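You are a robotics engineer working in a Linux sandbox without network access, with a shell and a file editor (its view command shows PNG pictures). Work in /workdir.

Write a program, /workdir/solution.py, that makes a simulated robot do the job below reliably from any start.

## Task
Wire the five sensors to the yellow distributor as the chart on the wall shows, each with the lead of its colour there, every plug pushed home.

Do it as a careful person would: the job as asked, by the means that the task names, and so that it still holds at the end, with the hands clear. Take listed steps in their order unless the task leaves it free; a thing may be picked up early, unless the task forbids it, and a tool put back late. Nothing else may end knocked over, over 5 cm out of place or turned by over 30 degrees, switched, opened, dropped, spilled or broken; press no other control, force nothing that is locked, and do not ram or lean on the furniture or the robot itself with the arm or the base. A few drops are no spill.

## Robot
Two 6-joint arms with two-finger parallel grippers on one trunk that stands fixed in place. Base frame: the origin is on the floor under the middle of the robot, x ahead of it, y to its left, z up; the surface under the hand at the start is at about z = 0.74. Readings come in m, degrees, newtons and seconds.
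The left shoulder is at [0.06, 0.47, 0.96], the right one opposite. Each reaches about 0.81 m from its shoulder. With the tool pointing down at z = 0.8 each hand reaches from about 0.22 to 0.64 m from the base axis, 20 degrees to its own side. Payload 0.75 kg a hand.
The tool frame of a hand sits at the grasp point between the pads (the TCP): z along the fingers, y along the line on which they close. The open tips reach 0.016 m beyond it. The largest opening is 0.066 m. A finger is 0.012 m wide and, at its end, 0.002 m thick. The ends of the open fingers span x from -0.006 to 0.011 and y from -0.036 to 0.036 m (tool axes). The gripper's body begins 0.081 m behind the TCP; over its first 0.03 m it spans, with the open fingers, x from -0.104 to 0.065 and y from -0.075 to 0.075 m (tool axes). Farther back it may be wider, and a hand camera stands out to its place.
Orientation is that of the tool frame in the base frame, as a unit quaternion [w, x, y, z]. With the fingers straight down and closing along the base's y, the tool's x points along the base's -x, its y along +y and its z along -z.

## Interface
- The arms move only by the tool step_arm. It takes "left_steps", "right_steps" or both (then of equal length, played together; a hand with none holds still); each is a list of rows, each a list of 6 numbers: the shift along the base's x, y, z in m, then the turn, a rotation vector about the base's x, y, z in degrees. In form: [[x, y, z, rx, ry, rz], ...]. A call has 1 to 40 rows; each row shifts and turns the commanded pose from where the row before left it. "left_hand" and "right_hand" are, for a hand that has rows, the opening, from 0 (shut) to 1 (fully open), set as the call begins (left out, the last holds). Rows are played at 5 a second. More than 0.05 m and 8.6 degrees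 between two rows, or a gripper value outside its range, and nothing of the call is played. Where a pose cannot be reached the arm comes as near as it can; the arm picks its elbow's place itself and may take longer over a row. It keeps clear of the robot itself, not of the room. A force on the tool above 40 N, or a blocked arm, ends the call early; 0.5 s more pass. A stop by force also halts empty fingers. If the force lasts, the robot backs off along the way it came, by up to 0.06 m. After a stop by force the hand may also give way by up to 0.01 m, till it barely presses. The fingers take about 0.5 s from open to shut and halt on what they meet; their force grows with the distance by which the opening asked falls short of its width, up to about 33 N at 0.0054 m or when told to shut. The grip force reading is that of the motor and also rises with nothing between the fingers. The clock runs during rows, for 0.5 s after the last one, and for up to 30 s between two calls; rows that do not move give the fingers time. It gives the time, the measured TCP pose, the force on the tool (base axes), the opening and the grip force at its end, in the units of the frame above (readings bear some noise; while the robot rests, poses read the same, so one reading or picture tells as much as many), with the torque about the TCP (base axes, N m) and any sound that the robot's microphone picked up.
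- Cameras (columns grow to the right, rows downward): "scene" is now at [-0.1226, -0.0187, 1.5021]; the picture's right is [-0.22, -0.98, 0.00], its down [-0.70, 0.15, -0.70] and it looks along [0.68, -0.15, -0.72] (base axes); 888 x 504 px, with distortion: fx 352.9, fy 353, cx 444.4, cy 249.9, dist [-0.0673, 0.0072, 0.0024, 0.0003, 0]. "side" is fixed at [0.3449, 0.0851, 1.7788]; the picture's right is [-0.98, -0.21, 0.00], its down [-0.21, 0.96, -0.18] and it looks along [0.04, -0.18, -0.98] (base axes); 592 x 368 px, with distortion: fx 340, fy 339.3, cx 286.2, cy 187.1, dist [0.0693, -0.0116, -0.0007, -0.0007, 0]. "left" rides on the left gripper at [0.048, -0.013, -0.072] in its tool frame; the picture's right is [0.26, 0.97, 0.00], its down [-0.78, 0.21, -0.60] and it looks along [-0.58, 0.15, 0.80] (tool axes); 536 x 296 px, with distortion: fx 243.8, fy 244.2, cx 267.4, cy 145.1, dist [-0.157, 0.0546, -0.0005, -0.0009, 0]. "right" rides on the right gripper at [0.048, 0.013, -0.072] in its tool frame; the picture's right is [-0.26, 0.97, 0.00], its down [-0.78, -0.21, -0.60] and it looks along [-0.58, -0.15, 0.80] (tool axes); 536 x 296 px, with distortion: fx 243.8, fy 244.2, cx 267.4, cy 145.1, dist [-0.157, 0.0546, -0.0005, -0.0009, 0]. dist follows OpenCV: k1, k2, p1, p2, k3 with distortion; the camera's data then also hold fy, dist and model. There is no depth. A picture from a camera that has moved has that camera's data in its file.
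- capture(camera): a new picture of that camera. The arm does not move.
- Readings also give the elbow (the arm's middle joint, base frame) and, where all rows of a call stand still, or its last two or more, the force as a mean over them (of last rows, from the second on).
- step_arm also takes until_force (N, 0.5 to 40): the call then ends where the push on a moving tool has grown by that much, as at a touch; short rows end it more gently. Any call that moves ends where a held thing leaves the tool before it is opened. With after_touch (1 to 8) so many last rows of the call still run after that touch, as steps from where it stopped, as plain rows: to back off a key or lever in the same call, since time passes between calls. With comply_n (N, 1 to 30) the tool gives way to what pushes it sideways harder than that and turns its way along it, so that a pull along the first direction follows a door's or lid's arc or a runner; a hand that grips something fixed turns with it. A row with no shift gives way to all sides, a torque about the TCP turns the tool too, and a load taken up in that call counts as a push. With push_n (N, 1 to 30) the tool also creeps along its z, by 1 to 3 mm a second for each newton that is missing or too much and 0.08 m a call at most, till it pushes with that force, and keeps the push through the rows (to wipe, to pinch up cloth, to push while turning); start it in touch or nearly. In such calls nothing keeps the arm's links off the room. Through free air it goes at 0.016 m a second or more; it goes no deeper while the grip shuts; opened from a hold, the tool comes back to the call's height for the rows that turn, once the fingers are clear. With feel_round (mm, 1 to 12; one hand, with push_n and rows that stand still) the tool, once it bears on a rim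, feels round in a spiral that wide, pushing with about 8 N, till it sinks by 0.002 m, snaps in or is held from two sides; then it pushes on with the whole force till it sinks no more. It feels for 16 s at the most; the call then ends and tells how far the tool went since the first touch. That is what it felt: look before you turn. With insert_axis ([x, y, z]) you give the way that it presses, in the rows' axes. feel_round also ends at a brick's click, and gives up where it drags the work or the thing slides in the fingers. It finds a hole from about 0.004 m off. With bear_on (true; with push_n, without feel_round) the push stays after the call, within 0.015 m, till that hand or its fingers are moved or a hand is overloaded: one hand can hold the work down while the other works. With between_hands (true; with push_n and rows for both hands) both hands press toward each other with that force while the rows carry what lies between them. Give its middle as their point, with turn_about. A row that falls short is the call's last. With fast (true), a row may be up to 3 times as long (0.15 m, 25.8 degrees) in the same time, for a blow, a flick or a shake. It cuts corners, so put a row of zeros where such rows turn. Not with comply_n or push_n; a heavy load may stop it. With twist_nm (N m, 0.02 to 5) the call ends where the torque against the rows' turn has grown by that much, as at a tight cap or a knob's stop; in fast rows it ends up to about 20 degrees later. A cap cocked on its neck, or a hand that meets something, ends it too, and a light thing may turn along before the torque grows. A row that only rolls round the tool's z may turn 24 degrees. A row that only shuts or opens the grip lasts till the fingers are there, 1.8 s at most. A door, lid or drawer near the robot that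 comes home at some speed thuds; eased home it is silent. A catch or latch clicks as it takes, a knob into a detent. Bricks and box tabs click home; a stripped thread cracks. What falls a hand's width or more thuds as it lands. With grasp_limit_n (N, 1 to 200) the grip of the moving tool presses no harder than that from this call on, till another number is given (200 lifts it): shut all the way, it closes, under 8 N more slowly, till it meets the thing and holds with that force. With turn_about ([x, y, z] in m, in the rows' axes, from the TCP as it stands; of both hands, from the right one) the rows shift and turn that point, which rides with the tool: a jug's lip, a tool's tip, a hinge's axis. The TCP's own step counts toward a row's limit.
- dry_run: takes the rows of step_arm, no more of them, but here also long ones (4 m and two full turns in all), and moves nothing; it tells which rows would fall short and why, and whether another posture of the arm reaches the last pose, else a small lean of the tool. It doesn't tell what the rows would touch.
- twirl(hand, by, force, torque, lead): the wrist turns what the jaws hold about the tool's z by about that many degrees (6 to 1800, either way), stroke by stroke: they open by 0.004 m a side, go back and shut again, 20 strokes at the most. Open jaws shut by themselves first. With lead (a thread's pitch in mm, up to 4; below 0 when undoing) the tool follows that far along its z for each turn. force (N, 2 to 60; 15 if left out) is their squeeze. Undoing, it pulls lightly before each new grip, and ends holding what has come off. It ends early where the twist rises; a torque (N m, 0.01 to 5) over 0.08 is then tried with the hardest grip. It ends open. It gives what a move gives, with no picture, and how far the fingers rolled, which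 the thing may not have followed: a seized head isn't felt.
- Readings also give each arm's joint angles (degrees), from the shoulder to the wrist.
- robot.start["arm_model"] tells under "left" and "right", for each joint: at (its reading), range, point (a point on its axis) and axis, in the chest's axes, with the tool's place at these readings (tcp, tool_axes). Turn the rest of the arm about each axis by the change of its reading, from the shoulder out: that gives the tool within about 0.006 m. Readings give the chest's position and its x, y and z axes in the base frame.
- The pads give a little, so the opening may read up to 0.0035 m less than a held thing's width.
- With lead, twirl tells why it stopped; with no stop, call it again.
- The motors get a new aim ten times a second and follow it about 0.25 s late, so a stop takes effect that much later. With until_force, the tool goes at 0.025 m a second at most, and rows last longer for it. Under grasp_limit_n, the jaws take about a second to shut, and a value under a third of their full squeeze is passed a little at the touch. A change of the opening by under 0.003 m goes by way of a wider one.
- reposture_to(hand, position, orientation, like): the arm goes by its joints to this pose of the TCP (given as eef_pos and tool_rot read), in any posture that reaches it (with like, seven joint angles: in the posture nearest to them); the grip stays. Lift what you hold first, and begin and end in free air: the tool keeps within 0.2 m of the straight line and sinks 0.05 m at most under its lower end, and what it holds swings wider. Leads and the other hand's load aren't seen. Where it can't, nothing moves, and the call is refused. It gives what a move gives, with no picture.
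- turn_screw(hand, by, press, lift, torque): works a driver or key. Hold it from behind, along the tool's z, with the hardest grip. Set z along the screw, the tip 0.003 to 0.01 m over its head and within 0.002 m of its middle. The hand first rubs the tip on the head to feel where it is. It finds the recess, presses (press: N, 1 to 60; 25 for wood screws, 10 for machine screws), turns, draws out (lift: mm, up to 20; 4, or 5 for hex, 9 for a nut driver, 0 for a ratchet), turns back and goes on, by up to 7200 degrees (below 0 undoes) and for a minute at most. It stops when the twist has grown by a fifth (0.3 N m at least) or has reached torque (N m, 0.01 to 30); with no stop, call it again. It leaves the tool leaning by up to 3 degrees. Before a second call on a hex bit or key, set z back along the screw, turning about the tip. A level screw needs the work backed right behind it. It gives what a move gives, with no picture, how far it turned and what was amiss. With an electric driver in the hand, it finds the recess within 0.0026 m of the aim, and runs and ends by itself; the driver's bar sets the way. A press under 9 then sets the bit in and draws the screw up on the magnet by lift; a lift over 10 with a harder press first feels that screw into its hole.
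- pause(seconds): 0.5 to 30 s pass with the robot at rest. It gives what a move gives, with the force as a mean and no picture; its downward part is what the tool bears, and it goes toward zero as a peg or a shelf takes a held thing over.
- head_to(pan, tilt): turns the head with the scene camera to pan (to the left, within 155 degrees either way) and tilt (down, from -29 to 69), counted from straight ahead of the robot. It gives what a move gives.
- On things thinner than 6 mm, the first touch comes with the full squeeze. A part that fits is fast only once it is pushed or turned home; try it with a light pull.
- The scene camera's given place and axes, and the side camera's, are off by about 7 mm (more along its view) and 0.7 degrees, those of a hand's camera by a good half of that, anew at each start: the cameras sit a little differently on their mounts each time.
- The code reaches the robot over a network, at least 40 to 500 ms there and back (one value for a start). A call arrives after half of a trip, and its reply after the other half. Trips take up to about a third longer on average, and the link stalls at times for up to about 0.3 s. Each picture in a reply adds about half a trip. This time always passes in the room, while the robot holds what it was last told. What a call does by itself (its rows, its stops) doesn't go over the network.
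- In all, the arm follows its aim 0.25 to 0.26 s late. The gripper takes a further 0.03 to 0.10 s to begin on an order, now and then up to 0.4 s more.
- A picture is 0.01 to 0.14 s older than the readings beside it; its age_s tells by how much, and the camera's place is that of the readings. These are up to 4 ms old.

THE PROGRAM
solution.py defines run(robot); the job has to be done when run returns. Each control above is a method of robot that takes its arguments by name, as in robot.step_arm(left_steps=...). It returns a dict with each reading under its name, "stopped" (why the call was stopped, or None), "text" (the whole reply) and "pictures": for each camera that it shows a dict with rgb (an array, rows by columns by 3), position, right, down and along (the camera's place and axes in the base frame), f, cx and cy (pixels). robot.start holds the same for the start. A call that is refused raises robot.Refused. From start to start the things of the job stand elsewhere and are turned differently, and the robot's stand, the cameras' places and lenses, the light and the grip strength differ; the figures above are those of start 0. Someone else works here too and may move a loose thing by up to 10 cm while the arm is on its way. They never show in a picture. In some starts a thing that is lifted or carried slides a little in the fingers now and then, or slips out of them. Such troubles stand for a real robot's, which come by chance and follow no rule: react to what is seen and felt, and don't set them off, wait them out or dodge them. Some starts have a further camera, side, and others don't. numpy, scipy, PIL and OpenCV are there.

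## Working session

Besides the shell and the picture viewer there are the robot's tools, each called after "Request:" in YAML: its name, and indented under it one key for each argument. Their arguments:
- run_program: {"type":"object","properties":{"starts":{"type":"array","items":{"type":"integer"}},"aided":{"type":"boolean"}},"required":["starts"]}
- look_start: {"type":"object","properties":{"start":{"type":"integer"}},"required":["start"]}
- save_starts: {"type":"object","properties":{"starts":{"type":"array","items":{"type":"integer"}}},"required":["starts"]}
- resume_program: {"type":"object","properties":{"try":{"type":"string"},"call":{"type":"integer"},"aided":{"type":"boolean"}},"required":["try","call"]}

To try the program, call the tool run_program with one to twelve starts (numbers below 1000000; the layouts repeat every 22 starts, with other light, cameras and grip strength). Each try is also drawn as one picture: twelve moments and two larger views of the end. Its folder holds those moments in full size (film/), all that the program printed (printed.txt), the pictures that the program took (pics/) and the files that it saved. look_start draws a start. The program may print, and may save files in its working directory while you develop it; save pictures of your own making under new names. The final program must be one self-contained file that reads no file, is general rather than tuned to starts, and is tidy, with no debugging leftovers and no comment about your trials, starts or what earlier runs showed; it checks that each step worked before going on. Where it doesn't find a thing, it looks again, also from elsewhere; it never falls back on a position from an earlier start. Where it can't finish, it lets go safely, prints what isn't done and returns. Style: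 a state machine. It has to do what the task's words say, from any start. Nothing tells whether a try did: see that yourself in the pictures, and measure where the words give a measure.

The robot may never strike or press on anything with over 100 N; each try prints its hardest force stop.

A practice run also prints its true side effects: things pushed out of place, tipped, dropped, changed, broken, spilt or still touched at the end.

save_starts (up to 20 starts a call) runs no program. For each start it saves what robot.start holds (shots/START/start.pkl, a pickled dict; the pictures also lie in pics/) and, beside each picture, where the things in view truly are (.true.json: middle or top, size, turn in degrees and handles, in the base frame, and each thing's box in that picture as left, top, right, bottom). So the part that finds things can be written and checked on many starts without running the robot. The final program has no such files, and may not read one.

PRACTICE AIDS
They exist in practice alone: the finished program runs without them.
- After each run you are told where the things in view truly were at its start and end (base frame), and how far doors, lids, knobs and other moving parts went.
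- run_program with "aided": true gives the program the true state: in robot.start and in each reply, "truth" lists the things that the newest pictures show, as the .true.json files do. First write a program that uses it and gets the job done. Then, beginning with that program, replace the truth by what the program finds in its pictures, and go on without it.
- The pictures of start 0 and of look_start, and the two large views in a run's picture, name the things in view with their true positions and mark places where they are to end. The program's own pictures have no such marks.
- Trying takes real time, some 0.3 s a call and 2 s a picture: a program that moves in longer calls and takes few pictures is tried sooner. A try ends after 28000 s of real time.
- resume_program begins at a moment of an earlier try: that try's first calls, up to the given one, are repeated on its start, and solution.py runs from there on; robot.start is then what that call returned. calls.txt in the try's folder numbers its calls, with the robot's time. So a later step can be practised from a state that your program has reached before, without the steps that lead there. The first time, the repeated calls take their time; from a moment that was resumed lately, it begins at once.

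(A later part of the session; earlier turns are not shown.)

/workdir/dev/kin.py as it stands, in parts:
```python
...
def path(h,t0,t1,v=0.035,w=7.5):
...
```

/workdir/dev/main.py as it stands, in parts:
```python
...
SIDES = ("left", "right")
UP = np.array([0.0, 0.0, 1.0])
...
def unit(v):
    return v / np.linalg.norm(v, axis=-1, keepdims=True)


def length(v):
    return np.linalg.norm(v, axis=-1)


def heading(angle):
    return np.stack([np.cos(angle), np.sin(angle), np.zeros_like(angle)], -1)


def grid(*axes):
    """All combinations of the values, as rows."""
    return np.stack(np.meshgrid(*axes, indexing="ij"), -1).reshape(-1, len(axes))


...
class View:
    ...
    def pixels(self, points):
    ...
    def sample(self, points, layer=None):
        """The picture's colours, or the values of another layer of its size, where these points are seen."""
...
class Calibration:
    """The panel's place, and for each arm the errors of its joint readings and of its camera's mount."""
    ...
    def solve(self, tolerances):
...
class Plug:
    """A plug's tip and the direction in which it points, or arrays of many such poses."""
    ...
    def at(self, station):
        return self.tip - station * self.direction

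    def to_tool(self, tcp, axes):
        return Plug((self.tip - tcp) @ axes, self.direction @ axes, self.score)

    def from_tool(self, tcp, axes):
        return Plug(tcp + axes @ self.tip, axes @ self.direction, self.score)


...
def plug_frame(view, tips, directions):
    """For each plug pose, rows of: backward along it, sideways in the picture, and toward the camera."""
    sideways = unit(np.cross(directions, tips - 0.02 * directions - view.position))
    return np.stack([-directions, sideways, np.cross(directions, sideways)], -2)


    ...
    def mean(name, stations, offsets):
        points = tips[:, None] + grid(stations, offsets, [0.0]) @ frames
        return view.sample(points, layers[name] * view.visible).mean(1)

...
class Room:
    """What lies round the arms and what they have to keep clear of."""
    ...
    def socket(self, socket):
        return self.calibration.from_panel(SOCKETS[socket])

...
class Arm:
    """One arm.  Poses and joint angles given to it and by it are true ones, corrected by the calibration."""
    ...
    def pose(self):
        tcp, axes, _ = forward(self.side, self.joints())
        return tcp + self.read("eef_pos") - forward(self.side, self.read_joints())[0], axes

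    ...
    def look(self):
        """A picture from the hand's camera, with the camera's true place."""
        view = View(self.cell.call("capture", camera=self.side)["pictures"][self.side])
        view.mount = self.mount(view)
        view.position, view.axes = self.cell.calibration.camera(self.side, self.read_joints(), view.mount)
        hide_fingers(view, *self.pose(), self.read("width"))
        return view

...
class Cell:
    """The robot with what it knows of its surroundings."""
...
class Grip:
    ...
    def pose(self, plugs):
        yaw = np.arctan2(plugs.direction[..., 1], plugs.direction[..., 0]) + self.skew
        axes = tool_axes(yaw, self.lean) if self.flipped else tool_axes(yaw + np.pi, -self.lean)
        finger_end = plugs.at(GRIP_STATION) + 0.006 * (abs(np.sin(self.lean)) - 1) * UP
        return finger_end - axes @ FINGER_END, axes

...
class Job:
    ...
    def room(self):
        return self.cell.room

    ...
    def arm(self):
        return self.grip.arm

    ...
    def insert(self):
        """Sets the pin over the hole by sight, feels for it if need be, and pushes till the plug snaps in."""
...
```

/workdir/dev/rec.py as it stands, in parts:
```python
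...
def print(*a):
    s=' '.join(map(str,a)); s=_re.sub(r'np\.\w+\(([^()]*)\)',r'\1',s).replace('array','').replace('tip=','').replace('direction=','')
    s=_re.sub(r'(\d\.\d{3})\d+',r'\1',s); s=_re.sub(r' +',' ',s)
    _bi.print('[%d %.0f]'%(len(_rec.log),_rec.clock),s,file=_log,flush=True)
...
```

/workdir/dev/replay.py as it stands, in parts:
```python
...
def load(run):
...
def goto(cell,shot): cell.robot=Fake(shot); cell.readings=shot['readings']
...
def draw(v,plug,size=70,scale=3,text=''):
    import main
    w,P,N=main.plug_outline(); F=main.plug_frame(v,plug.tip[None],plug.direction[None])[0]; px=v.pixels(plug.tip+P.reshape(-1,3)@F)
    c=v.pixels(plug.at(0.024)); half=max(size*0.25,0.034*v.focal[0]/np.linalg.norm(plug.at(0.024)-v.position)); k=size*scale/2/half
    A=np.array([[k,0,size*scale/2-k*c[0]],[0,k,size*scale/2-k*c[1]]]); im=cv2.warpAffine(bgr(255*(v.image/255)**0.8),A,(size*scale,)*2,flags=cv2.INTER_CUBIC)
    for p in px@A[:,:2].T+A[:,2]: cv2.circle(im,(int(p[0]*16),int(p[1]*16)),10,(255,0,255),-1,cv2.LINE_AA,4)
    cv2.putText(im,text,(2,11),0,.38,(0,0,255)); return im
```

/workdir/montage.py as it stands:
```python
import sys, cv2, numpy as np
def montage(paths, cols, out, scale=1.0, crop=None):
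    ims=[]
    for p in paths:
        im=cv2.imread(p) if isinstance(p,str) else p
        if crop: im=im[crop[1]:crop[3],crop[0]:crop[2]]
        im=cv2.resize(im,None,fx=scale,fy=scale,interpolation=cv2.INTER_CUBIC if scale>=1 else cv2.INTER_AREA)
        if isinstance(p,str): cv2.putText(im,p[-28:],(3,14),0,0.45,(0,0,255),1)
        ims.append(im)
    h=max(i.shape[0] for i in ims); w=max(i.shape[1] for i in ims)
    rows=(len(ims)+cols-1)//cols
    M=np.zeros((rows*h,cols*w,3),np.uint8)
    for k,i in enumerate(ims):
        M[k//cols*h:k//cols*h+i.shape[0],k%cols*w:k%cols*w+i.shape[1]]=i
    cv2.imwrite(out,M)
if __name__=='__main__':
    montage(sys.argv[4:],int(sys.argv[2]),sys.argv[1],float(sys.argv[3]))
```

```bash
cd /workdir; export OMP_NUM_THREADS=1; cat > tmp/a1.py <<'E'
import sys; sys.path.insert(0,'/workdir/dev')
from replay import *
import main
shots,log,extra=load('010_start0')
for s in shots:
    if s['i'] in (72,74,80,83,88,91,109,114):
        print(s['i'],s['file'])
        print([t for t in s['truth'] if 'grey' in t['name'] or 'STOP' in t['name'] or 'socket' in t['name']][:4])
print([t['name'] for t in shots[-1]['truth']])
print(log[75][1]); print(log[75][2]['text'])
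print(log[77][1]); print(log[77][2]['text'])
E
python tmp/a1.py
```

```text
72 /workdir/runs/010_start0/pics/090_right.png
[{'name': 'grey lead', 'centre': [0.386, -0.227, 0.804], 'corners': [[0.311, -0.292, 0.744], [0.311, -0.292, 0.744], [0.433, -0.237, 0.808], [0.375, -0.16, 0.868]], 'top_z': 0.868}, {'name': 'grey plug', 'centre': [0.291, -0.299, 0.748], 'size': [0.012, 0.012, 0.048], 'yaw': 98.0, 'tilt': 100, 'foot_top_z': [0.736, 0.76]}, {'name': 'grey plug', 'centre': [0.367, -0.157, 0.825], 'size': [0.012, 0.012, 0.048], 'yaw': -87.0, 'tilt': 4, 'foot_top_z': [0.801, 0.849]}]
74 /workdir/runs/010_start0/pics/093_right.png
[{'name': 'grey lead', 'centre': [0.392, -0.224, 0.792], 'corners': [[0.313, -0.289, 0.744], [0.313, -0.289, 0.744], [0.443, -0.234, 0.792], [0.382, -0.158, 0.846]], 'top_z': 0.846}, {'name': 'grey plug', 'centre': [0.292, -0.295, 0.748], 'size': [0.012, 0.012, 0.048], 'yaw': 96.0, 'tilt': 101, 'foot_top_z': [0.736, 0.761]}, {'name': 'grey plug', 'centre': [0.372, -0.155, 0.803], 'size': [0.012, 0.012, 0.048], 'yaw': -87.0, 'tilt': 2, 'foot_top_z': [0.779, 0.827]}]
80 /workdir/runs/010_start0/pics/100_right.png
[{'name': 'grey lead', 'centre': [0.393, -0.229, 0.793], 'corners': [[0.313, -0.288, 0.744], [0.313, -0.288, 0.744], [0.445, -0.238, 0.798], [0.381, -0.167, 0.849]], 'top_z': 0.849}, {'name': 'grey plug', 'centre': [0.293, -0.294, 0.748], 'size': [0.012, 0.012, 0.048], 'yaw': 94.0, 'tilt': 101, 'foot_top_z': [0.736, 0.761]}, {'name': 'grey plug', 'centre': [0.371, -0.164, 0.806], 'size': [0.012, 0.012, 0.048], 'yaw': -87.0, 'tilt': 2, 'foot_top_z': [0.782, 0.83]}]
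83 /workdir/runs/010_start0/pics/103_right.png
[{'name': 'grey lead', 'centre': [0.394, -0.225, 0.792], 'corners': [[0.313, -0.288, 0.745], [0.313, -0.288, 0.745], [0.444, -0.234, 0.792], [0.384, -0.158, 0.847]], 'top_z': 0.847}, {'name': 'grey plug', 'centre': [0.293, -0.293, 0.748], 'size': [0.012, 0.012, 0.048], 'yaw': 97.0, 'tilt': 98, 'foot_top_z': [0.736, 0.759]}, {'name': 'grey plug', 'centre': [0.373, -0.155, 0.804], 'size': [0.012, 0.012, 0.048], 'yaw': -87.0, 'tilt': 1, 'foot_top_z': [0.78, 0.828]}]
88 /workdir/runs/010_start0/pics/109_right.png
[{'name': 'grey lead', 'centre': [0.393, -0.231, 0.792], 'corners': [[0.313, -0.288, 0.745], [0.313, -0.288, 0.745], [0.446, -0.239, 0.797], [0.379, -0.172, 0.847]], 'top_z': 0.847}, {'name': 'grey plug', 'centre': [0.293, -0.294, 0.748], 'size': [0.012, 0.012, 0.048], 'yaw': 96.0, 'tilt': 99, 'foot_top_z': [0.736, 0.76]}, {'name': 'grey plug', 'centre': [0.367, -0.169, 0.804], 'size': [0.012, 0.012, 0.048], 'yaw': -87.0, 'tilt': 1, 'foot_top_z': [0.78, 0.828]}]
91 /workdir/runs/010_start0/pics/112_right.png
[{'name': 'grey lead', 'centre': [0.394, -0.224, 0.792], 'corners': [[0.313, -0.287, 0.745], [0.313, -0.287, 0.745], [0.444, -0.234, 0.792], [0.385, -0.157, 0.847]], 'top_z': 0.847}, {'name': 'grey plug', 'centre': [0.293, -0.293, 0.748], 'size': [0.012, 0.012, 0.048], 'yaw': 97.0, 'tilt': 98, 'foot_top_z': [0.736, 0.759]}, {'name': 'grey plug', 'centre': [0.374, -0.154, 0.804], 'size': [0.012, 0.012, 0.048], 'yaw': -87.0, 'tilt': 0, 'foot_top_z': [0.78, 0.828]}]
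109 /workdir/runs/010_start0/pics/133_right.png
[{'name': 'grey lead', 'centre': [0.426, -0.067, 0.854], 'corners': [[0.369, -0.154, 0.814], [0.369, -0.154, 0.809], [0.497, -0.042, 0.854], [0.456, -0.008, 0.861]], 'top_z': 0.876}, {'name': 'grey plug', 'centre': [0.492, -0.043, 0.824], 'size': [0.012, 0.012, 0.048], 'yaw': 141.0, 'tilt': 10, 'foot_top_z': [0.799, 0.848]}, {'name': 'grey plug', 'centre': [0.369, -0.154, 0.787], 'size': [0.012, 0.012, 0.048], 'yaw': -88.0, 'tilt': 0, 'foot_top_z': [0.763, 0.811]}]
114 /workdir/runs/010_start0/pics/139_right.png
[{'name': 'grey lead', 'centre': [0.421, -0.064, 0.837], 'corners': [[0.369, -0.154, 0.814], [0.369, -0.154, 0.809], [0.491, -0.039, 0.833], [0.445, -0.006, 0.836]], 'top_z': 0.858}, {'name': 'grey plug', 'centre': [0.491, -0.039, 0.807], 'size': [0.012, 0.012, 0.048], 'yaw': 142.0, 'tilt': 1, 'foot_top_z': [0.783, 0.831]}, {'name': 'grey plug', 'centre': [0.369, -0.154, 0.787], 'size': [0.012, 0.012, 0.048], 'yaw': -88.0, 'tilt': 0, 'foot_top_z': [0.763, 0.811]}]
['yellow lead', 'yellow plug', 'yellow plug', 'blue lead', 'blue plug', 'blue plug', 'orange lead', 'orange plug', 'orange plug', 'grey lead', 'grey plug', 'grey plug', 'black lead', 'black plug', 'black plug']
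{'right_steps': [[-0.0052477589149603765, -0.0028642704703959465, 0.0115379633348337, -1.3474094522823181, -0.7536524564619654, 0.48641003393231075], [0.001603065240609436, 0.0009230831665657246, -0.003955763193337014, 0.411023788359464, 0.21647498715769672, -0.04591478546241731], [0.001562048243211711, 0.0008668805743402008, -0.00400528168136649, 0.40733402323340717, 0.2299831659615634, -0.04901401224651149], [0.0015201897283423915, 0.0008100309864735034, -0.0040540081290436625, 0.40356271687282164, 0.2434032312123117, -0.05233169088308356], [0.0, 0.0, 0.0, 0.0, 0.0, 0.0]]}
clock: 138.8
left_eef_pos: [0.2844, 0.4719, 1.0413]
left_tool_rot: [-0.032, -0.011, 0.999, -0.001]
left_contact_force: [-0.7, -0.1, 0.3]
left_wrist_torque: [0.05, -0.03, 0.05]
left_width: 0.066
left_gripper_force: 0.0
left_joint angles: [-0.6, -23.0, 0.0, 116.6, 0.1, 90.1, 0.5]
left_elbow: [-0.0036, 0.4721, 1.2594]
right_eef_pos: [0.3682, -0.1552, 0.8107]
right_tool_rot: [0.427, 0.0, 0.904, 0.002]
right_contact_force: [-3.0, -4.5, 3.8]
right_wrist_torque: [-0.11, -0.01, -0.06]
right_width: 0.0107
right_gripper_force: 33.5
right_joint angles: [63.9, 28.5, 0.0, 120.5, -87.2, 43.7, 138.4]
right_elbow: [0.1451, -0.2935, 1.1958]
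right joints allow a turn about the tool's z of: [30.0, -310.0]
chest position: [-0.0, -0.0, 0.9599]
chest axes: [[1.0, 0.0, 0.0], [0.0, 1.0, 0.0], [0.0, 0.0, 1.0]]
head pan, tilt: [-6.1, 48.1]
{'push_n': 8, 'feel_round': 4, 'insert_axis': [0, 0, -1], 'right_steps': [[0.0, 0.0, 0.0, 0.0, 0.0, 0.0], [0.0, 0.0, 0.0, 0.0, 0.0, 0.0], [0.0, 0.0, 0.0, 0.0, 0.0, 0.0]]}
clock: 157.7
left_eef_pos: [0.2845, 0.4719, 1.0413]
left_tool_rot: [-0.032, -0.011, 0.999, -0.001]
left_contact_force: [-0.6, -0.3, 0.5]
left_mean force: [0.0, -0.13, -0.04]
left_wrist_torque: [-0.02, 0.0, 0.01]
left_width: 0.066
left_gripper_force: 0.0
left_joint angles: [-0.6, -22.9, 0.0, 116.5, 0.2, 90.1, 0.5]
left_elbow: [-0.0036, 0.4721, 1.2594]
right_eef_pos: [0.3702, -0.1551, 0.8066]
right_tool_rot: [0.444, -0.004, 0.896, 0.02]
right_contact_force: [0.1, 4.3, 12.6]
right_mean force: [-0.07, 0.4, 10.13]
right_wrist_torque: [0.05, -0.18, -0.15]
right_width: 0.0107
right_gripper_force: 33.2
right_joint angles: [63.7, 29.6, 0.0, 122.1, -94.4, 44.2, 145.8]
right_elbow: [0.1491, -0.2911, 1.1946]
right joints allow a turn about the tool's z of: [30.0, -320.0]
the right tool went since the first touch: [-0.0003, -0.0016, -0.0005]
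chest position: [-0.0002, 0.0001, 0.9599]
chest axes: [[1.0, 0.0, 0.0002], [0.0, 1.0, -0.0001], [-0.0002, 0.0001, 1.0]]
head pan, tilt: [-6.1, 48.1]
```

```bash
cd /workdir; export OMP_NUM_THREADS=1; cat > tmp/a2.py <<'E'
import sys; sys.path.insert(0,'/workdir/dev')
from replay import *
import main,re
from main import *
def mkcell(extra,i):
    st=[s for s in extra['states'] if s[0]<=i][-1]
    c=Cell.__new__(Cell); c.arms={s:Arm(c,s) for s in SIDES}; c.calibration=Calibration(np.zeros(2),0.); c.calibration.values=st[6]; c.calibration.guess=extra['guess']; c.sounds=[]
    c.room=Room(c.calibration,*extra['room']); c.room.plugged=st[5]
    return c,st
def events(run,key):
    out=[]
    for l in open(f'/workdir/runs/{run}/log.txt'):
        m=re.match(r'\[(\d+) \d+\] +'+key+' (.*)',l)
        if m: out.append((int(m[1]),m[2]))
    return out
def nums(s): return np.array([float(x) for x in re.findall(r'-?\d+\.?\d*(?:e-?\d+)?',s)])
if __name__=='__main__':
    run=sys.argv[1]; want=[int(a) for a in sys.argv[2:]]
    shots,log,extra=load(run); by={s['i']:s for s in shots}
    ims=[]
    hov=events(run,'hover')
    for i in want:
        s=by[i]; c,st=mkcell(extra,i); goto(c,s); arm=c.arms[s['cam']]; v=arm.look()
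        h=nums([e for e in hov if e[0]<=i][-1][1]); held=Plug(h[:3]/1e3,unit(h[3:6]))
        p=held.from_tool(*arm.pose())
        print(i,(p.tip-c.room.socket(st[3]))*1e3,p.direction)
        im=draw(v,p,size=110,scale=4,text=str(i)); ims.append(im)
    cv2.imwrite('/workdir/tmp/v.png',np.vstack([np.hstack(ims[k:k+3]) for k in range(0,len(ims),3)]))
E
python tmp/a2.py 010_start0 72 74 91 109 114 125
```

```text
72 [-5.72 -2.61 29.44] [ 0.04 -0.01 -1.  ]
74 [-0.9   0.06  7.67] [-0.  0. -1.]
91 [0.91 0.37 9.06] [ 0.  0. -1.]
109 [-2.19 -1.57 31.31] [-0.17 -0.02 -0.99]
114 [ 0.76  3.04 13.31] [ 0.01  0.01 -1.  ]
125 [1.25 0.5  9.68] [-0.  0. -1.]
```

View /workdir/tmp/v.png

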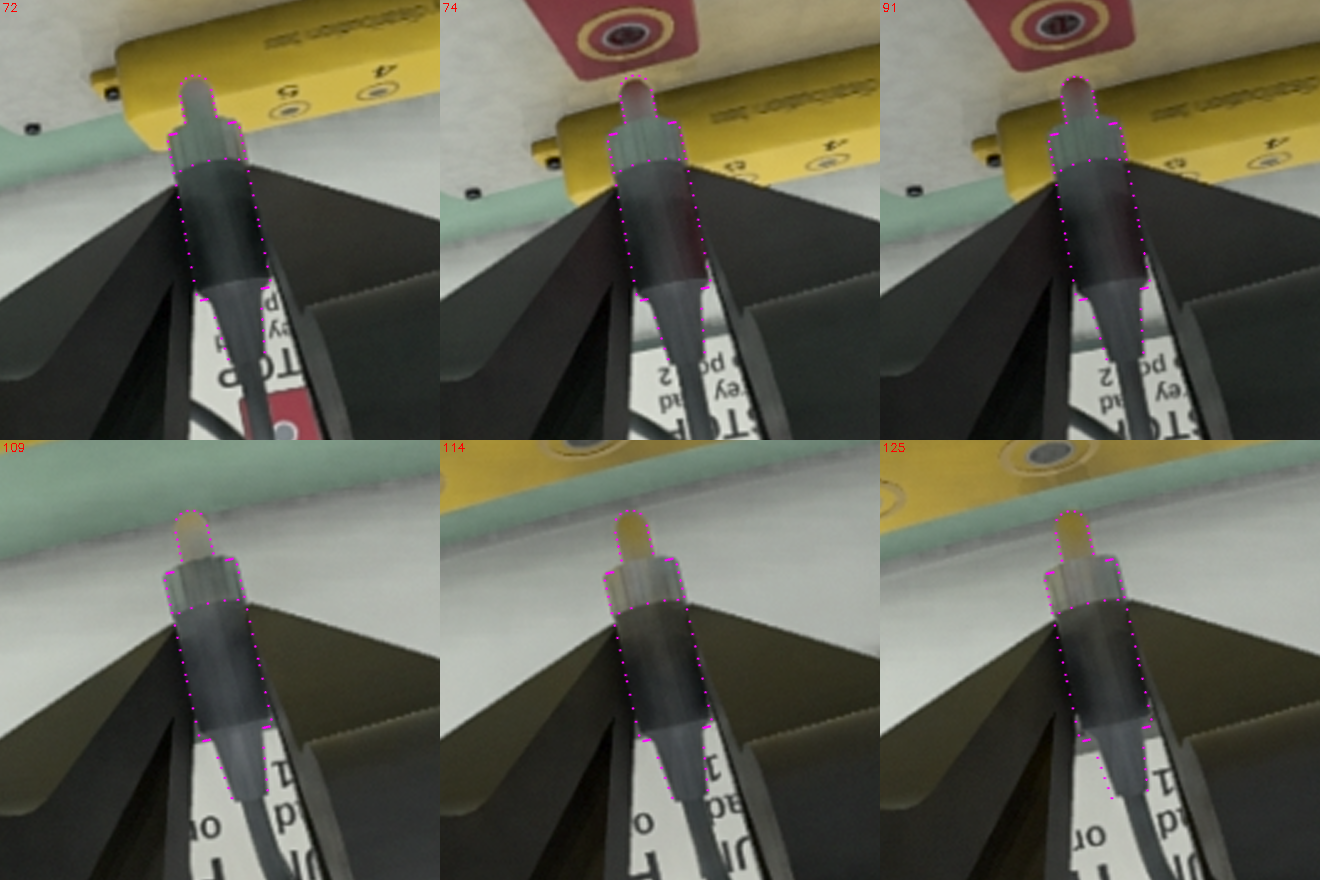

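```bash
cd /workdir; export OMP_NUM_THREADS=1; cat > tmp/a3.py <<'E'
import sys; sys.path.insert(0,'/workdir/tmp')
from a2 import *
ims=[]
for run,k in (('010_start1',0),('010_start1',3),('010_start1',6),('010_start7',0),('010_start18',2),('010_start3',0)):
    shots,log,extra=load(run); by={s['i']:s for s in shots}
    i,t=events(run,'hover')[k]; s=by[i]; c,st=mkcell(extra,i); goto(c,s); arm=c.arms[s['cam']]; v=arm.look()
    h=nums(t); p=Plug(h[:3]/1e3,unit(h[3:6])).from_tool(*arm.pose())
    F=plug_frame(v,p.tip[None],p.direction[None])[0]
    g=grid(np.arange(-0.004,0.056,0.00006),np.arange(-0.0075,0.0075,0.00007),[0])
    pts=(p.tip+g@F).reshape(1000,-1,3); px=v.pixels(pts).astype(np.float32)
    im=cv2.remap(bgr(255*(v.image/255)**0.7),px,None,cv2.INTER_CUBIC)
    for z in range(0,56,2): cv2.line(im,(0,int((z+4)/0.06)),(14 if z%10==0 else 6,int((z+4)/0.06)),(0,0,255))
    ims.append(im); print(run,i,st[2],s['cam'],(v.position-p.tip)@F.T*1e3)
cv2.imwrite('tmp/v.png',np.hstack(ims))
E
python tmp/a3.py
```

```text
010_start1 64 grey right [40.27 -0.   88.91]
010_start1 89 grey right [38.13  0.   90.19]
010_start1 206 yellow left [18.12 -0.   88.27]
010_start7 66 grey right [38.32  0.   86.73]
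010_start18 90 yellow right [68.71  0.   83.28]
010_start3 64 grey right [46.84 -0.   95.43]
```

View /workdir/tmp/v.png

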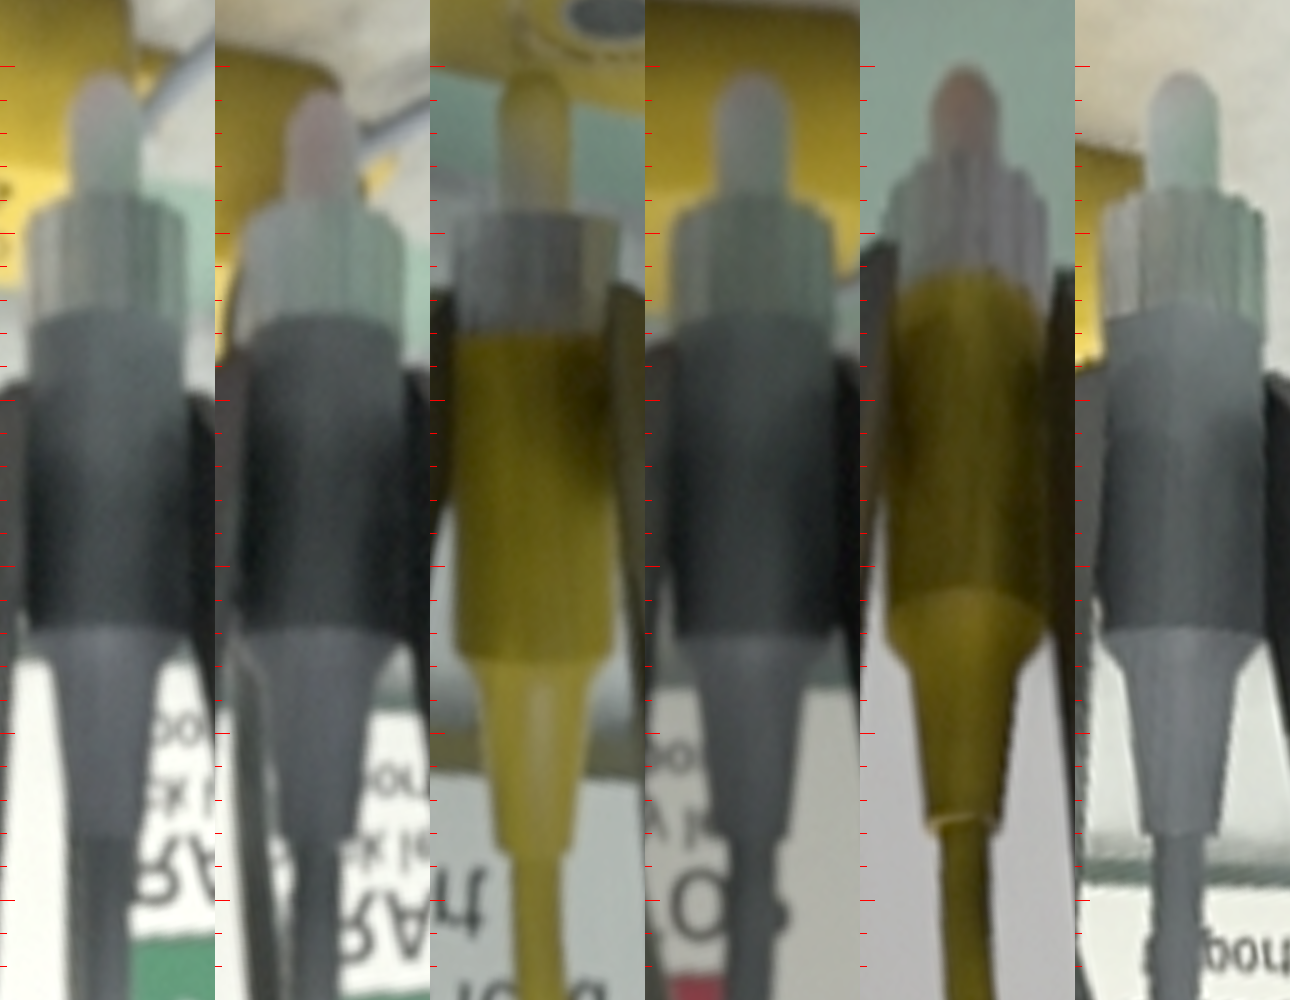

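```bash
cd /workdir; export OMP_NUM_THREADS=1; cat > tmp/a4.py <<'E'
import sys; sys.path.insert(0,'/workdir/tmp')
from a2 import *
data=[]
for s0 in (0,1,3,7,12,18):
    run=f'010_start{s0}'
    shots,log,extra=load(run); by={s['i']:s for s in shots}
    hov=events(run,'hover'); low=events(run,'low look'); dep=events(run,'depth')
    rel=[st for st in extra['states'] if st[1]=='release']
    for n,(i,t) in enumerate(hov):
        nxt=hov[n+1][0] if n+1<len(hov) else 1e9
        h=nums(t); held=Plug(h[:3]/1e3,unit(h[3:6]))
        c,st=mkcell(extra,i)
        pics=[]
        for j in [i]+[l[0] for l in low if i<l[0]<nxt]:
            s=by[j]; goto(c,s); arm=c.arms[s['cam']]; v=arm.look()
            tr=[x for x in s['truth'] if x['name']==st[2]+' plug']
            tcp,ax=arm.pose()
            tr=min(tr,key=lambda x:np.linalg.norm(np.array(x['centre'])-tcp)) if tr else None
            pics.append(dict(j=j,view=v,pose=(tcp,ax),truth=tr))
        d=[nums(x[1]) for x in dep if i<x[0]<nxt]
        seated=[r for r in rel if i<r[0]<nxt]
        # true socket from upright seated plugs later on
        sock=c.room.socket(st[3]); cs=[]
        for s in shots:
            stt=[q for q in extra['states'] if q[0]<=s['i']][-1]
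            if st[3] in stt[5]:
                cs+=[x['centre'] for x in s['truth'] or [] if x['name']==st[2]+' plug' and x.get('tilt',99)<=1 and np.linalg.norm(np.array(x['centre'])[:2]-sock[:2])<0.014]
        lows=[nums(l[1])[:3]/1e3 for l in low if i<l[0]<nxt]
        data.append(dict(run=s0,i=i,colour=st[2],socket=st[3],side=s['cam'],held=held,pics=pics,depths=d,seated=bool(seated),sock=sock,true_sock=np.mean(cs,0) if cs else None,lows=lows,az=h[7]))
for d in data:
    for p in d['pics']: p['view'].image=p['view'].image.astype(np.uint8); p['view'].visible=p['view'].visible.astype(np.uint8)
pickle.dump(data,open('tmp/held.pkl','wb')); print(len(data),sum(len(d['pics']) for d in data))
E
python tmp/a4.py; ls -la tmp/held.pkl
```

```text
89 179
-rw-r--r-- 1 agent agent 113819329 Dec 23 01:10 tmp/held.pkl
```

```bash
cd /workdir; export OMP_NUM_THREADS=1; cat > tmp/gn.py <<'E'
import sys; sys.path.insert(0,'/workdir/tmp')
from a2 import *
data=pickle.load(open('/workdir/tmp/held.pkl','rb'))
for d in data:
    for p in d['pics']:
        v=p['view']; v.image=v.image.astype(np.float32); v.visible=v.visible.astype(np.float32)
        v.shade=cv2.GaussianBlur(v.image,(0,0),0.5)
DIM=dict(rp=2.5,s1=9.2,rc=5.8,s2=16.7,rb=5.7,s3=35.6,r4=3.9,r5=2.8,s5=47.5)
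NAMES=['dome','pinL','pinR','colL','colR','bodL','bodR','relL','relR','a1','a2','a3','end']
def edges(view,plug,D):
    D={k:v/1e3 for k,v in D.items()}
    F=plug_frame(view,plug.tip[None],plug.direction[None])[0]
    sight=unit(F@(view.position-plug.at(D['rp'])))
    u=np.array([-sight[2],0,sight[0]])
    t=np.linspace(0,1,6)[:,None]; a=np.linspace(-0.9,0.9,6)[:,None]
    n=np.cos(a)*u+np.sin(a)*[0,1,0]
    E=[([D['rp'],0,0]+D['rp']*n,n)]
    for f,l in (((0.003,D['rp']),(0.0062,D['rp'])),((D['s1']+.001,D['rc']),(D['s2']-.001,D['rc'])),((D['s2']+.002,D['rb']),(D['s3']-.001,D['rb'])),((0.039,D['r4']),(0.046,D['r5']))):
        line=np.array(f)+t*(np.array(l)-f)
        for sg in (-1,1): E.append((np.c_[line[:,0],sg*line[:,1],np.zeros(6)],np.tile([0,sg,0.],(6,1))))
    def arc(s,r,a): return (np.c_[np.full(6,s),r*np.sin(a),r*np.cos(a)],np.tile([1.,0,0],(6,1)))
    a=a[:,0]
    E+=[arc(D['s1'],D['rc'],a*1.1),arc(D['s2'],D['rb'],a),arc(D['s3'],D['rb'],a),arc(D['s5'],0.0023,np.array([-1.6,-1.5,-1.2,1.2,1.5,1.6]))]
    P,N=(np.array(x) for x in zip(*E))
    return plug.tip+P@F,N@F
T=np.arange(-14,15)*1e-4
def measure(view,plug,D,win):
    P,N=edges(view,plug,D)
    pts=P[:,:,None]+T[:,None]*N[:,:,None]
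    g=length(view.sample(pts+0.0003*N[:,:,None],view.shade)-view.sample(pts-0.0003*N[:,:,None],view.shade))
    g=np.sqrt(g+2).mean(1)**2-2
    k=(g*np.exp(-.5*(T/win)**2))[:,1:-1].argmax(1)+1
    # climb
    r=np.arange(len(k))
    for _ in range(4):
        k=np.clip(k+(g[r,k+1]>g[r,k])*1-(g[r,k-1]>g[r,k])*1,1,len(T)-2)
    a,b,c=g[r,k-1],g[r,k],g[r,k+1]
    off=T[k]+1e-4*np.clip(.5*(a-c)/np.minimum(a-2*b+c,-1e-6),-1,1)
    px=view.pixels(P); tgt=view.pixels(P+off[:,None,None]*N); nn=unit(view.pixels(P+1e-4*N)-px)
    return tgt,nn,b
def resid(view,plug,D,tgt,nn): return ((view.pixels(edges(view,plug,D)[0])-tgt)*nn).sum(-1).mean(-1)
def moved(plug,ax,x):
    across=np.cross(ax[:,1],plug.direction); B=np.array([plug.direction,across,ax[:,1]])
    d=unit(plug.direction+x[3]*across+x[4]*ax[:,1])
    return Plug(plug.at(.024)+x[:3]@B+.024*d,d)
SIG=np.array([.003,.003,.001,.15,.03])
BASE=np.array([.25,.35,.35,.4,.4,.6,.6,.4,.4,.25,.2,.25,.5])
def refine(view,guess,ax,D,base=BASE):
    x=np.zeros(5)
    for win,tol in ((.0012,1.5),(.0008,1),(.0006,.7),(.0005,.6),(.0005,.6)):
        p=moved(guess,ax,x); tgt,nn,st=measure(view,p,D,win); r=resid(view,p,D,tgt,nn)
        J=np.stack([resid(view,moved(guess,ax,x+e*1e-2),D,tgt,nn)-r for e in np.diag(SIG)],-1)/1e-2
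        dx=np.zeros(5)
        for _ in range(3):
            rr=r+J@dx; w=1/(base**2+(3/st)**2)/(1+(rr/tol)**2)**2
            H=J.T@(w[:,None]*J)+np.eye(5); dx=-np.linalg.solve(H,J.T@(w*r)+x/SIG)
        x=x+SIG*dx
    return moved(guess,ax,x),r+J@dx,w,st,(tgt,nn,J,H)
if __name__=='__main__':
    D=dict(DIM); keys=[k for k in D if k!='s3']
    for it in range(4):
        A=np.zeros((len(keys),)*2); b=np.zeros(len(keys)); R=[]; S=[]
        for d in data:
            for p in d['pics']:
                v=p['view']; g=(p.get('fit') or d['held']).from_tool(*p['pose'])
                f,r,w,st,(tgt,nn,J,H)=refine(v,g,p['pose'][1],D); p['fit']=f.to_tool(*p['pose']); R.append(r); S.append(st)
                r0=resid(v,f,D,tgt,nn)
                K=np.stack([resid(v,f,{**D,k:D[k]+.01},tgt,nn)-r0 for k in keys],-1)/.01
                W=np.diag(w); M=W-W@J@np.linalg.solve(H-np.eye(5)*.99,J.T@W)
                A+=K.T@M@K; b+=K.T@M@r0
        dx=-np.linalg.solve(A+np.eye(len(keys))*3,b)
        for k,e in zip(keys,dx): D[k]+=e
        R=np.array(R); print({k:round(v,2) for k,v in D.items()},np.sqrt(np.diag(np.linalg.inv(A))))
    print(NAMES); print(np.median(R,0)); print(1.48*np.median(np.abs(R),0)); print(np.median(S,0))
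    pickle.dump((D,[[p['fit'] for p in d['pics']] for d in data]),open('/workdir/tmp/fits.pkl','wb'))
E
time python tmp/gn.py
```

```text
{'rp': np.float64(2.54), 's1': np.float64(9.28), 'rc': np.float64(5.85), 's2': np.float64(16.63), 'rb': np.float64(5.71), 's3': 35.6, 'r4': np.float64(3.93), 'r5': np.float64(2.75), 's5': np.float64(47.51)} [0.01 0.06 0.03 0.06 0.04 5.16 5.17 0.14]
{'rp': np.float64(2.57), 's1': np.float64(9.34), 'rc': np.float64(5.9), 's2': np.float64(16.56), 'rb': np.float64(5.75), 's3': 35.6, 'r4': np.float64(4.01), 'r5': np.float64(2.73), 's5': np.float64(47.61)} [0.01 0.06 0.03 0.06 0.04 4.94 4.94 0.13]
{'rp': np.float64(2.59), 's1': np.float64(9.42), 'rc': np.float64(5.95), 's2': np.float64(16.51), 'rb': np.float64(5.78), 's3': 35.6, 'r4': np.float64(4.08), 'r5': np.float64(2.74), 's5': np.float64(47.71)} [0.01 0.06 0.03 0.06 0.04 4.8  4.8  0.13]
{'rp': np.float64(2.6), 's1': np.float64(9.48), 'rc': np.float64(5.99), 's2': np.float64(16.48), 'rb': np.float64(5.81), 's3': 35.6, 'r4': np.float64(4.12), 'r5': np.float64(2.75), 's5': np.float64(47.79)} [0.01 0.06 0.03 0.05 0.03 4.72 4.73 0.13]
['dome', 'pinL', 'pinR', 'colL', 'colR', 'bodL', 'bodR', 'relL', 'relR', 'a1', 'a2', 'a3', 'end']
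[-0.04 -0.05 -0.04 -0.16 -0.11  0.04 -0.16 -0.02 -0.01 -0.18  0.03  0.01 -0.01]
[0.07 0.31 0.2  0.57 0.55 0.39 0.52 0.18 0.19 0.36 0.09 0.12 0.18]
[34.11 34.33 33.58 45.72 44.31 27.19 23.5  95.63 95.73 22.57 35.85 23.73 69.69]
real	0m16.259s
user	0m15.491s
sys	0m0.639s
```

```bash
cd /workdir; export OMP_NUM_THREADS=1; cat > tmp/gn2.py <<'E'
import sys; sys.path.insert(0,'/workdir/tmp')
from gn import *
D0,fits=pickle.load(open('/workdir/tmp/fits.pkl','rb'))
def evaluate(get,verbose=False):
    C=[];Tl=[];S=[];rep=[];Z=[]
    for d,ff in zip(data,fits):
        fs=[get(d,p,f) for p,f in zip(d['pics'],ff)]
        fwd=heading(np.radians(d['az']))
        for n,(p,f) in enumerate(zip(d['pics'],fs)):
            w=f.from_tool(*p['pose']); t=p['truth']
            if t and 'tilt' in t:
                Tl.append((np.degrees(np.arccos(-w.direction[2])),t['tilt'],np.degrees(w.direction@fwd),np.degrees(w.direction@np.cross(UP,fwd))))
                if n and d['true_sock'] is not None:
                    e=(w.at(.024)-d['sock']-d['lows'][n-1]+[0,0,-.013])-(np.array(t['centre'])-d['true_sock'])
                    C.append((e@fwd,e@np.cross(UP,fwd),e[2]))
        if len(fs)>1: rep.append((fs[1].tip-fs[0].tip)@d['pics'][1]['pose'][1].T@fwd)
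        if d['seated'] and len(fs)>1:
            ax=d['pics'][-1]['pose'][1]; dep=d['depths'][-1][:3]/1e3
            e=dep+ax@(fs[-1].tip-d['held'].tip); S.append((e@fwd,e@np.cross(UP,fwd),e[2]))
    C,Tl,S,rep=np.array(C)*1e3,np.array(Tl),np.array(S)*1e3,np.array(rep)*1e3
    mad=lambda x:1.48*np.median(np.abs(x-np.median(x,0)),0)
    bs=np.arange(-8,8,.25); cost=[np.mean(np.abs(np.hypot(Tl[:,2]-b,Tl[:,3])-Tl[:,1])) for b in bs]
    print('centre',len(C),np.median(C,0),mad(C),'| seat',len(S),np.median(S,0),mad(S),'| rep %.2f %.2f'%(mad(rep),rep.std()),'| tilt bias',bs[np.argmin(cost)],'%.2f'%min(cost))
    return C,Tl,S
if __name__=='__main__':
    evaluate(lambda d,p,f:d['held'])
    for D in (DIM,D0,dict(rp=2.6,s1=10,rc=6,s2=17,rb=5.8,s3=36,r4=4.1,r5=2.75,s5=48),dict(rp=2.55,s1=9.5,rc=6,s2=16.7,rb=5.8,s3=36,r4=4.1,r5=2.75,s5=48)):
        evaluate(lambda d,p,f:refine(p['view'],f.from_tool(*p['pose']),p['pose'][1],D)[0].to_tool(*p['pose']))
E
time python tmp/gn2.py
```

```text
centre 32 [-3.07  0.02  2.31] [1.03 0.57 0.72] | seat 36 [-1.46 -0.16 -9.96] [1.55 0.57 0.74] | rep 0.00 0.00 | tilt bias -2.75 3.12
centre 32 [-0.72 -0.04  1.54] [0.83 0.6  0.83] | seat 36 [  1.44  -0.23 -10.63] [1.76 0.57 0.42] | rep 1.24 3.45 | tilt bias 1.5 2.86
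centre 32 [ 0.58 -0.04  1.36] [0.72 0.6  0.92] | seat 36 [  1.88  -0.18 -10.95] [1.56 0.63 0.53] | rep 0.94 3.57 | tilt bias -0.25 3.00
centre 32 [-0.67  0.05  1.26] [1.09 0.58 0.71] | seat 36 [  2.03  -0.22 -10.98] [1.3  0.67 0.71] | rep 1.19 3.42 | tilt bias 2.75 2.93
centre 32 [ 0.87 -0.04  1.1 ] [0.72 0.65 0.87] | seat 36 [  2.75  -0.23 -11.23] [1.46 0.64 0.58] | rep 1.07 3.71 | tilt bias 0.75 2.92
real	0m16.356s
user	0m15.518s
sys	0m0.649s
```

```bash
cd /workdir; export OMP_NUM_THREADS=1; cat > tmp/gn3.py <<'E'
import sys; sys.path.insert(0,'/workdir/tmp')
from gn2 import *
np.set_printoptions(precision=1)
for d,ff in list(zip(data,fits))[:60]:
    fwd=heading(np.radians(d['az'])); out=''
    for n,(p,f) in enumerate(zip(d['pics'],ff)):
        f,r,w,st,(_,_,J,H)=refine(p['view'],f.from_tool(*p['pose']),p['pose'][1],D0)
        o=d['held'].from_tool(*p['pose']); t=p['truth'] or {}
        out+=' | dtip %5.1f tilt new %5.1f %4.1f old %5.1f true %3s chi %4.1f'%((f.tip-o.tip)@fwd*1e3,np.degrees(f.direction@fwd),np.degrees(f.direction@np.cross(UP,fwd)),np.degrees(o.direction@fwd),t.get('tilt'),np.minimum((r/BASE)**2,9).sum())
    print(d['run'],d['i'],d['colour'][:3],d['socket'],out[:150],'S %.1f'%(d['depths'][-1][:3]@fwd) if d['seated'] else '')
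E
python tmp/gn3.py
```

```text
0 72 gre 9  | dtip   0.6 tilt new   7.9 -0.5 old   2.2 true   4 chi 23.7 | dtip   1.7 tilt new   4.2 -1.6 old  -0.2 true   2 chi 23.9 
0 80 gre 9  | dtip  -0.0 tilt new   5.7 -1.5 old   1.7 true   2 chi 22.7 | dtip   4.7 tilt new   0.1 -0.4 old  -0.1 true   1 chi  5.2 
0 88 gre 9  | dtip   4.1 tilt new  -0.7 -0.0 old  -0.8 true   1 chi  5.3 | dtip   4.5 tilt new  -0.4  0.1 old   0.2 true   0 chi 14.4 S -4.0
0 109 gre 1  | dtip   0.4 tilt new  -6.7  0.1 old  -9.9 true  10 chi 31.4 | dtip   5.2 tilt new   0.0  0.8 old   0.5 true   1 chi  4.8 
0 122 gre 1  | dtip   5.3 tilt new  -2.1  0.1 old   0.9 true   2 chi  5.9 | dtip   4.9 tilt new  -3.2  0.3 old  -0.1 true   3 chi  4.1 
0 133 gre 1  | dtip   3.6 tilt new -12.1  2.6 old  -9.7 true  12 chi 12.9 | dtip   2.1 tilt new   1.2  0.4 old  -0.1 true   3 chi  8.3 
0 143 gre 1  | dtip   1.5 tilt new   9.4  0.3 old   8.9 true   7 chi 34.6 | dtip  -2.4 tilt new  -4.4  1.0 old   0.2 true  16 chi 29.6 
0 175 gre 1  | dtip  -1.5 tilt new  -8.3 -1.6 old -10.7 true  11 chi 40.4 | dtip   2.0 tilt new   5.7 -1.1 old  -0.1 true  21 chi 32.3 
0 183 gre 1  | dtip   0.3 tilt new   0.6  0.9 old   2.5 true  31 chi 42.9 
0 192 gre 1  | dtip   7.6 tilt new   3.4 -0.8 old  -2.8 true   4 chi  5.3 | dtip  -4.2 tilt new  -9.3 -0.0 old  -0.5 true   6 chi 46.5 
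0 204 gre 1  | dtip  -1.8 tilt new  -0.3  1.2 old  -0.1 true   6 chi 44.7 | dtip   1.3 tilt new  -7.2  0.1 old  -0.1 true   6 chi 39.4 
0 216 gre 1  | dtip  -1.1 tilt new  -0.6  1.9 old  -3.1 true   6 chi 38.5 | dtip  -1.4 tilt new  -7.7  0.8 old  -0.0 true  10 chi 39.6 
0 225 gre 1  | dtip  -1.2 tilt new  -6.5  1.5 old   3.4 true  10 chi 38.7 | dtip   4.1 tilt new  -1.9 -0.4 old  -0.3 true   6 chi 24.4 
0 279 gre 1  | dtip  -1.4 tilt new -51.3 -25.6 old -51.3 true  88 chi 21.5 
0 306 gre 1  | dtip   4.9 tilt new   3.1 -2.1 old   2.1 true   4 chi  8.4 | dtip   4.6 tilt new   1.2  0.0 old   0.2 true   1 chi  5.6 
0 316 gre 1  | dtip   3.8 tilt new   0.3  0.5 old  -0.6 true   1 chi  3.0 | dtip   3.6 tilt new   1.1 -0.5 old   0.0 true   1 chi  4.2 S -3.1
0 344 blu 7  | dtip  -0.4 tilt new   2.9  0.7 old  -2.9 true   1 chi 32.7 | dtip  -0.2 tilt new   6.7 -0.1 old   0.3 true   3 chi 21.9 S -0.3
0 393 blu 0  | dtip   2.3 tilt new  18.7  0.7 old  14.1 true  18 chi 28.9 | dtip   2.0 tilt new  -0.6 -0.9 old  -0.2 true   3 chi 27.9 S 1.9
0 431 ora 8  | dtip   1.3 tilt new  -5.5 -1.1 old  -5.1 true   1 chi 24.9 | dtip   2.4 tilt new   8.8  0.5 old  -0.0 true   6 chi 27.4 
0 440 ora 8  | dtip   5.8 tilt new  10.9  0.4 old   6.9 true  12 chi 13.7 
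1 64 gre 9  | dtip  -0.3 tilt new   1.3 -0.2 old  -1.4 true   2 chi 38.7 | dtip   5.5 tilt new   2.4 -0.9 old  -0.1 true   3 chi 30.6 
1 71 gre 9  | dtip   2.6 tilt new  -3.4  2.1 old  -2.8 true   4 chi 30.0 | dtip  -3.2 tilt new   2.9 -1.0 old  -0.1 true   6 chi 29.5 
1 80 gre 9  | dtip   1.5 tilt new   5.9 -0.9 old   3.2 true   9 chi 29.6 | dtip   2.8 tilt new  10.5 -2.6 old  -0.0 true   5 chi 28.7 
1 89 gre 9  | dtip   7.0 tilt new   5.4 -0.2 old  -1.0 true   6 chi 21.7 | dtip   3.8 tilt new   0.8 -0.4 old   0.1 true   8 chi 25.9 
1 127 yel 6  | dtip   3.9 tilt new  -0.8 -0.2 old  -3.3 true   1 chi  4.4 | dtip   5.0 tilt new   3.7 -0.4 old   0.1 true   4 chi 11.9 S -0.8
1 194 yel 2  | dtip   5.3 tilt new   2.7 -0.0 old   2.9 true   4 chi  5.8 | dtip   5.3 tilt new   1.6  0.7 old   0.5 true   1 chi  6.3 
1 206 yel 2  | dtip   2.6 tilt new -11.5  4.0 old -13.3 true  12 chi  9.3 | dtip   3.0 tilt new   2.1 -0.1 old   0.4 true   2 chi  4.6 S 0.3
1 234 blu 7  | dtip   0.1 tilt new  -5.9  2.3 old -10.7 true   7 chi 24.5 | dtip   4.1 tilt new   1.4 -0.2 old   0.1 true   4 chi 23.9 S -2.3
1 288 blu 0  | dtip  -2.5 tilt new   9.1 -0.3 old   1.2 true   2 chi 35.2 | dtip   4.6 tilt new   0.4  0.6 old   0.1 true   1 chi  6.2 S -1.9
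1 351 ora 4  | dtip  -0.6 tilt new  -5.1 -0.2 old  -4.1 true   3 chi 35.3 | dtip   4.9 tilt new   0.7 -0.4 old  -0.2 true   1 chi  5.8 
1 362 ora 4  | dtip   3.6 tilt new   0.4  0.3 old   0.0 true   1 chi  7.1 | dtip   4.1 tilt new   0.6 -0.5 old  -0.3 true   1 chi  8.5 S -2.5
1 386 ora 8  | dtip   3.5 tilt new   0.0 -1.0 old  -3.0 true   2 chi  7.6 | dtip   4.1 tilt new   3.9 -0.0 old   0.0 true   4 chi 20.4 S -1.4
1 451 bla 10  | dtip   2.7 tilt new   0.3 -0.8 old  -2.3 true   2 chi 16.2 | dtip   2.0 tilt new   3.0 -0.7 old  -0.2 true   3 chi  8.0 S -3.5
1 475 bla 5  | dtip   2.6 tilt new   0.7  0.6 old  -1.1 true   2 chi  5.0 | dtip   2.3 tilt new   1.5 -0.1 old  -0.1 true   3 chi 15.5 S 0.5
3 64 gre 9  | dtip   4.4 tilt new  -8.3 -0.4 old  -8.8 true   8 chi  4.5 | dtip   4.3 tilt new   0.2 -0.2 old  -0.5 true   1 chi  5.7 S -2.7
3 96 gre 1  | dtip   1.9 tilt new  13.6 -0.8 old   9.2 true  11 chi  3.6 | dtip   2.0 tilt new   4.1 -0.5 old   0.1 true   2 chi  5.8 
3 108 gre 1  | dtip   3.5 tilt new  -4.0 -0.9 old  -7.1 true   6 chi  5.3 | dtip   3.4 tilt new   2.8 -0.7 old   0.2 true   1 chi  6.9 
3 120 gre 1  | dtip   4.0 tilt new  -2.6 -2.2 old  -5.3 true   4 chi  4.7 | dtip  -2.9 tilt new   7.8  0.0 old  -0.1 true   2 chi 38.3 
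3 133 gre 1  | dtip   1.7 tilt new  -4.2  0.7 old  -3.0 true   1 chi 28.6 | dtip   1.7 tilt new   6.1 -1.8 old   0.0 true   3 chi 35.1 
3 184 gre 1  | dtip   4.0 tilt new   7.1 -0.5 old   4.4 true   5 chi  5.1 | dtip   3.8 tilt new   2.0 -0.3 old   0.0 true   1 chi  7.4 
3 194 gre 1  | dtip  -5.1 tilt new -17.6  0.5 old  -7.8 true   1 chi 43.0 | dtip  -3.3 tilt new  -6.4 -1.0 old   0.1 true   8 chi 40.3 
3 206 gre 1  | dtip   1.3 tilt new  -6.6  1.1 old  -2.5 true   8 chi 31.0 | dtip  -0.5 tilt new -12.5  2.6 old  -0.1 true  10 chi 31.8 
3 218 gre 1  | dtip   8.0 tilt new  11.0 -1.5 old   1.9 true  11 chi 14.5 | dtip  -0.8 tilt new  -6.4  0.3 old  -0.0 true   9 chi 30.6 
3 257 gre 1  | dtip   2.4 tilt new  14.2 -1.9 old   9.4 true  12 chi 15.2 | dtip   2.6 tilt new   4.4 -1.0 old   0.1 true   3 chi 11.2 
3 268 gre 1  | dtip   3.9 tilt new  -8.2 -0.4 old  -8.2 true   9 chi  3.6 | dtip   4.5 tilt new  -0.9 -0.0 old  -0.3 true   1 chi  6.1 S -1.2
3 319 yel 6  | dtip   4.2 tilt new  -2.2 -0.5 old  -4.0 true   2 chi  6.7 | dtip   3.9 tilt new   2.2 -0.7 old   0.2 true   2 chi  3.6 
3 330 yel 6  | dtip   0.6 tilt new  -3.1  1.5 old  -4.1 true   1 chi 23.8 | dtip   7.0 tilt new   4.8 -0.4 old   0.1 true   5 chi  4.8 
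3 339 yel 6  | dtip   0.3 tilt new  -3.2  0.6 old  -1.8 true   5 chi 35.1 | dtip   0.1 tilt new   9.9 -0.5 old   0.1 true   7 chi 41.5 
3 351 yel 6  | dtip   6.0 tilt new   5.8 -0.6 old   2.4 true   8 chi  7.5 | dtip   6.6 tilt new   5.3 -0.4 old   0.1 true   5 chi  3.5 
3 418 bla 10  | dtip  -1.2 tilt new   7.4 -1.1 old   2.0 true   4 chi 18.4 | dtip  -2.2 tilt new   6.3  0.3 old   0.1 true   1 chi 18.5 S -1.5
3 443 bla 5  | dtip  -0.2 tilt new   6.8 -1.0 old   1.0 true   4 chi 23.1 | dtip  -0.3 tilt new  -4.5  0.6 old   0.1 true   3 chi 18.8 S -3.2
3 471 blu 7  | dtip   5.0 tilt new  -0.2  0.3 old  -2.6 true   2 chi  9.8 | dtip   4.5 tilt new   2.4  0.8 old  -0.0 true   4 chi 16.0 S 0.2
7 66 gre 9  | dtip   3.9 tilt new  -3.1  0.0 old  -4.3 true   2 chi 13.2 | dtip   4.4 tilt new   2.0 -0.7 old  -0.2 true   2 chi 14.2 S -3.3
7 98 gre 1  | dtip   4.2 tilt new   4.7 -0.9 old   2.8 true   4 chi 14.6 | dtip   4.6 tilt new   1.5 -0.2 old   0.0 true   2 chi  5.7 S -1.6
7 125 blu 7  | dtip   4.4 tilt new   0.9  0.3 old  -0.5 true   2 chi 17.8 | dtip   4.0 tilt new   1.3  0.5 old   0.1 true   2 chi 18.5 S -3.1
7 209 blu 0  | dtip   7.6 tilt new   1.5 -0.6 old  -7.0 true   2 chi 12.6 | dtip   3.5 tilt new   0.1  0.2 old  -0.2 true   9 chi 20.5 
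7 222 blu 0  | dtip  -9.9 tilt new  -3.0  1.1 old  11.0 true  64 chi  6.3 
7 280 yel 6  | dtip   1.8 tilt new  -0.0  0.5 old  -6.4 true   1 chi 23.9 | dtip   6.3 tilt new   5.7 -0.6 old   0.1 true   6 chi  4.8 | dtip   6.6 tilt new   6.3 
7 295 yel 6  | dtip   2.5 tilt new  -9.0 -0.1 old  -7.9 true   2 chi 23.8 | dtip   5.8 tilt new   7.5 -0.3 old   0.2 true   8 chi  4.4 | dtip   4.7 tilt new   4.9 S -2.9
7 505 bla 10  | dtip   2.1 tilt new  -2.1 -0.6 old  -4.3 true   2 chi  6.5 | dtip   3.2 tilt new   2.5  0.0 old  -0.1 true   3 chi 10.1 S -0.4
```

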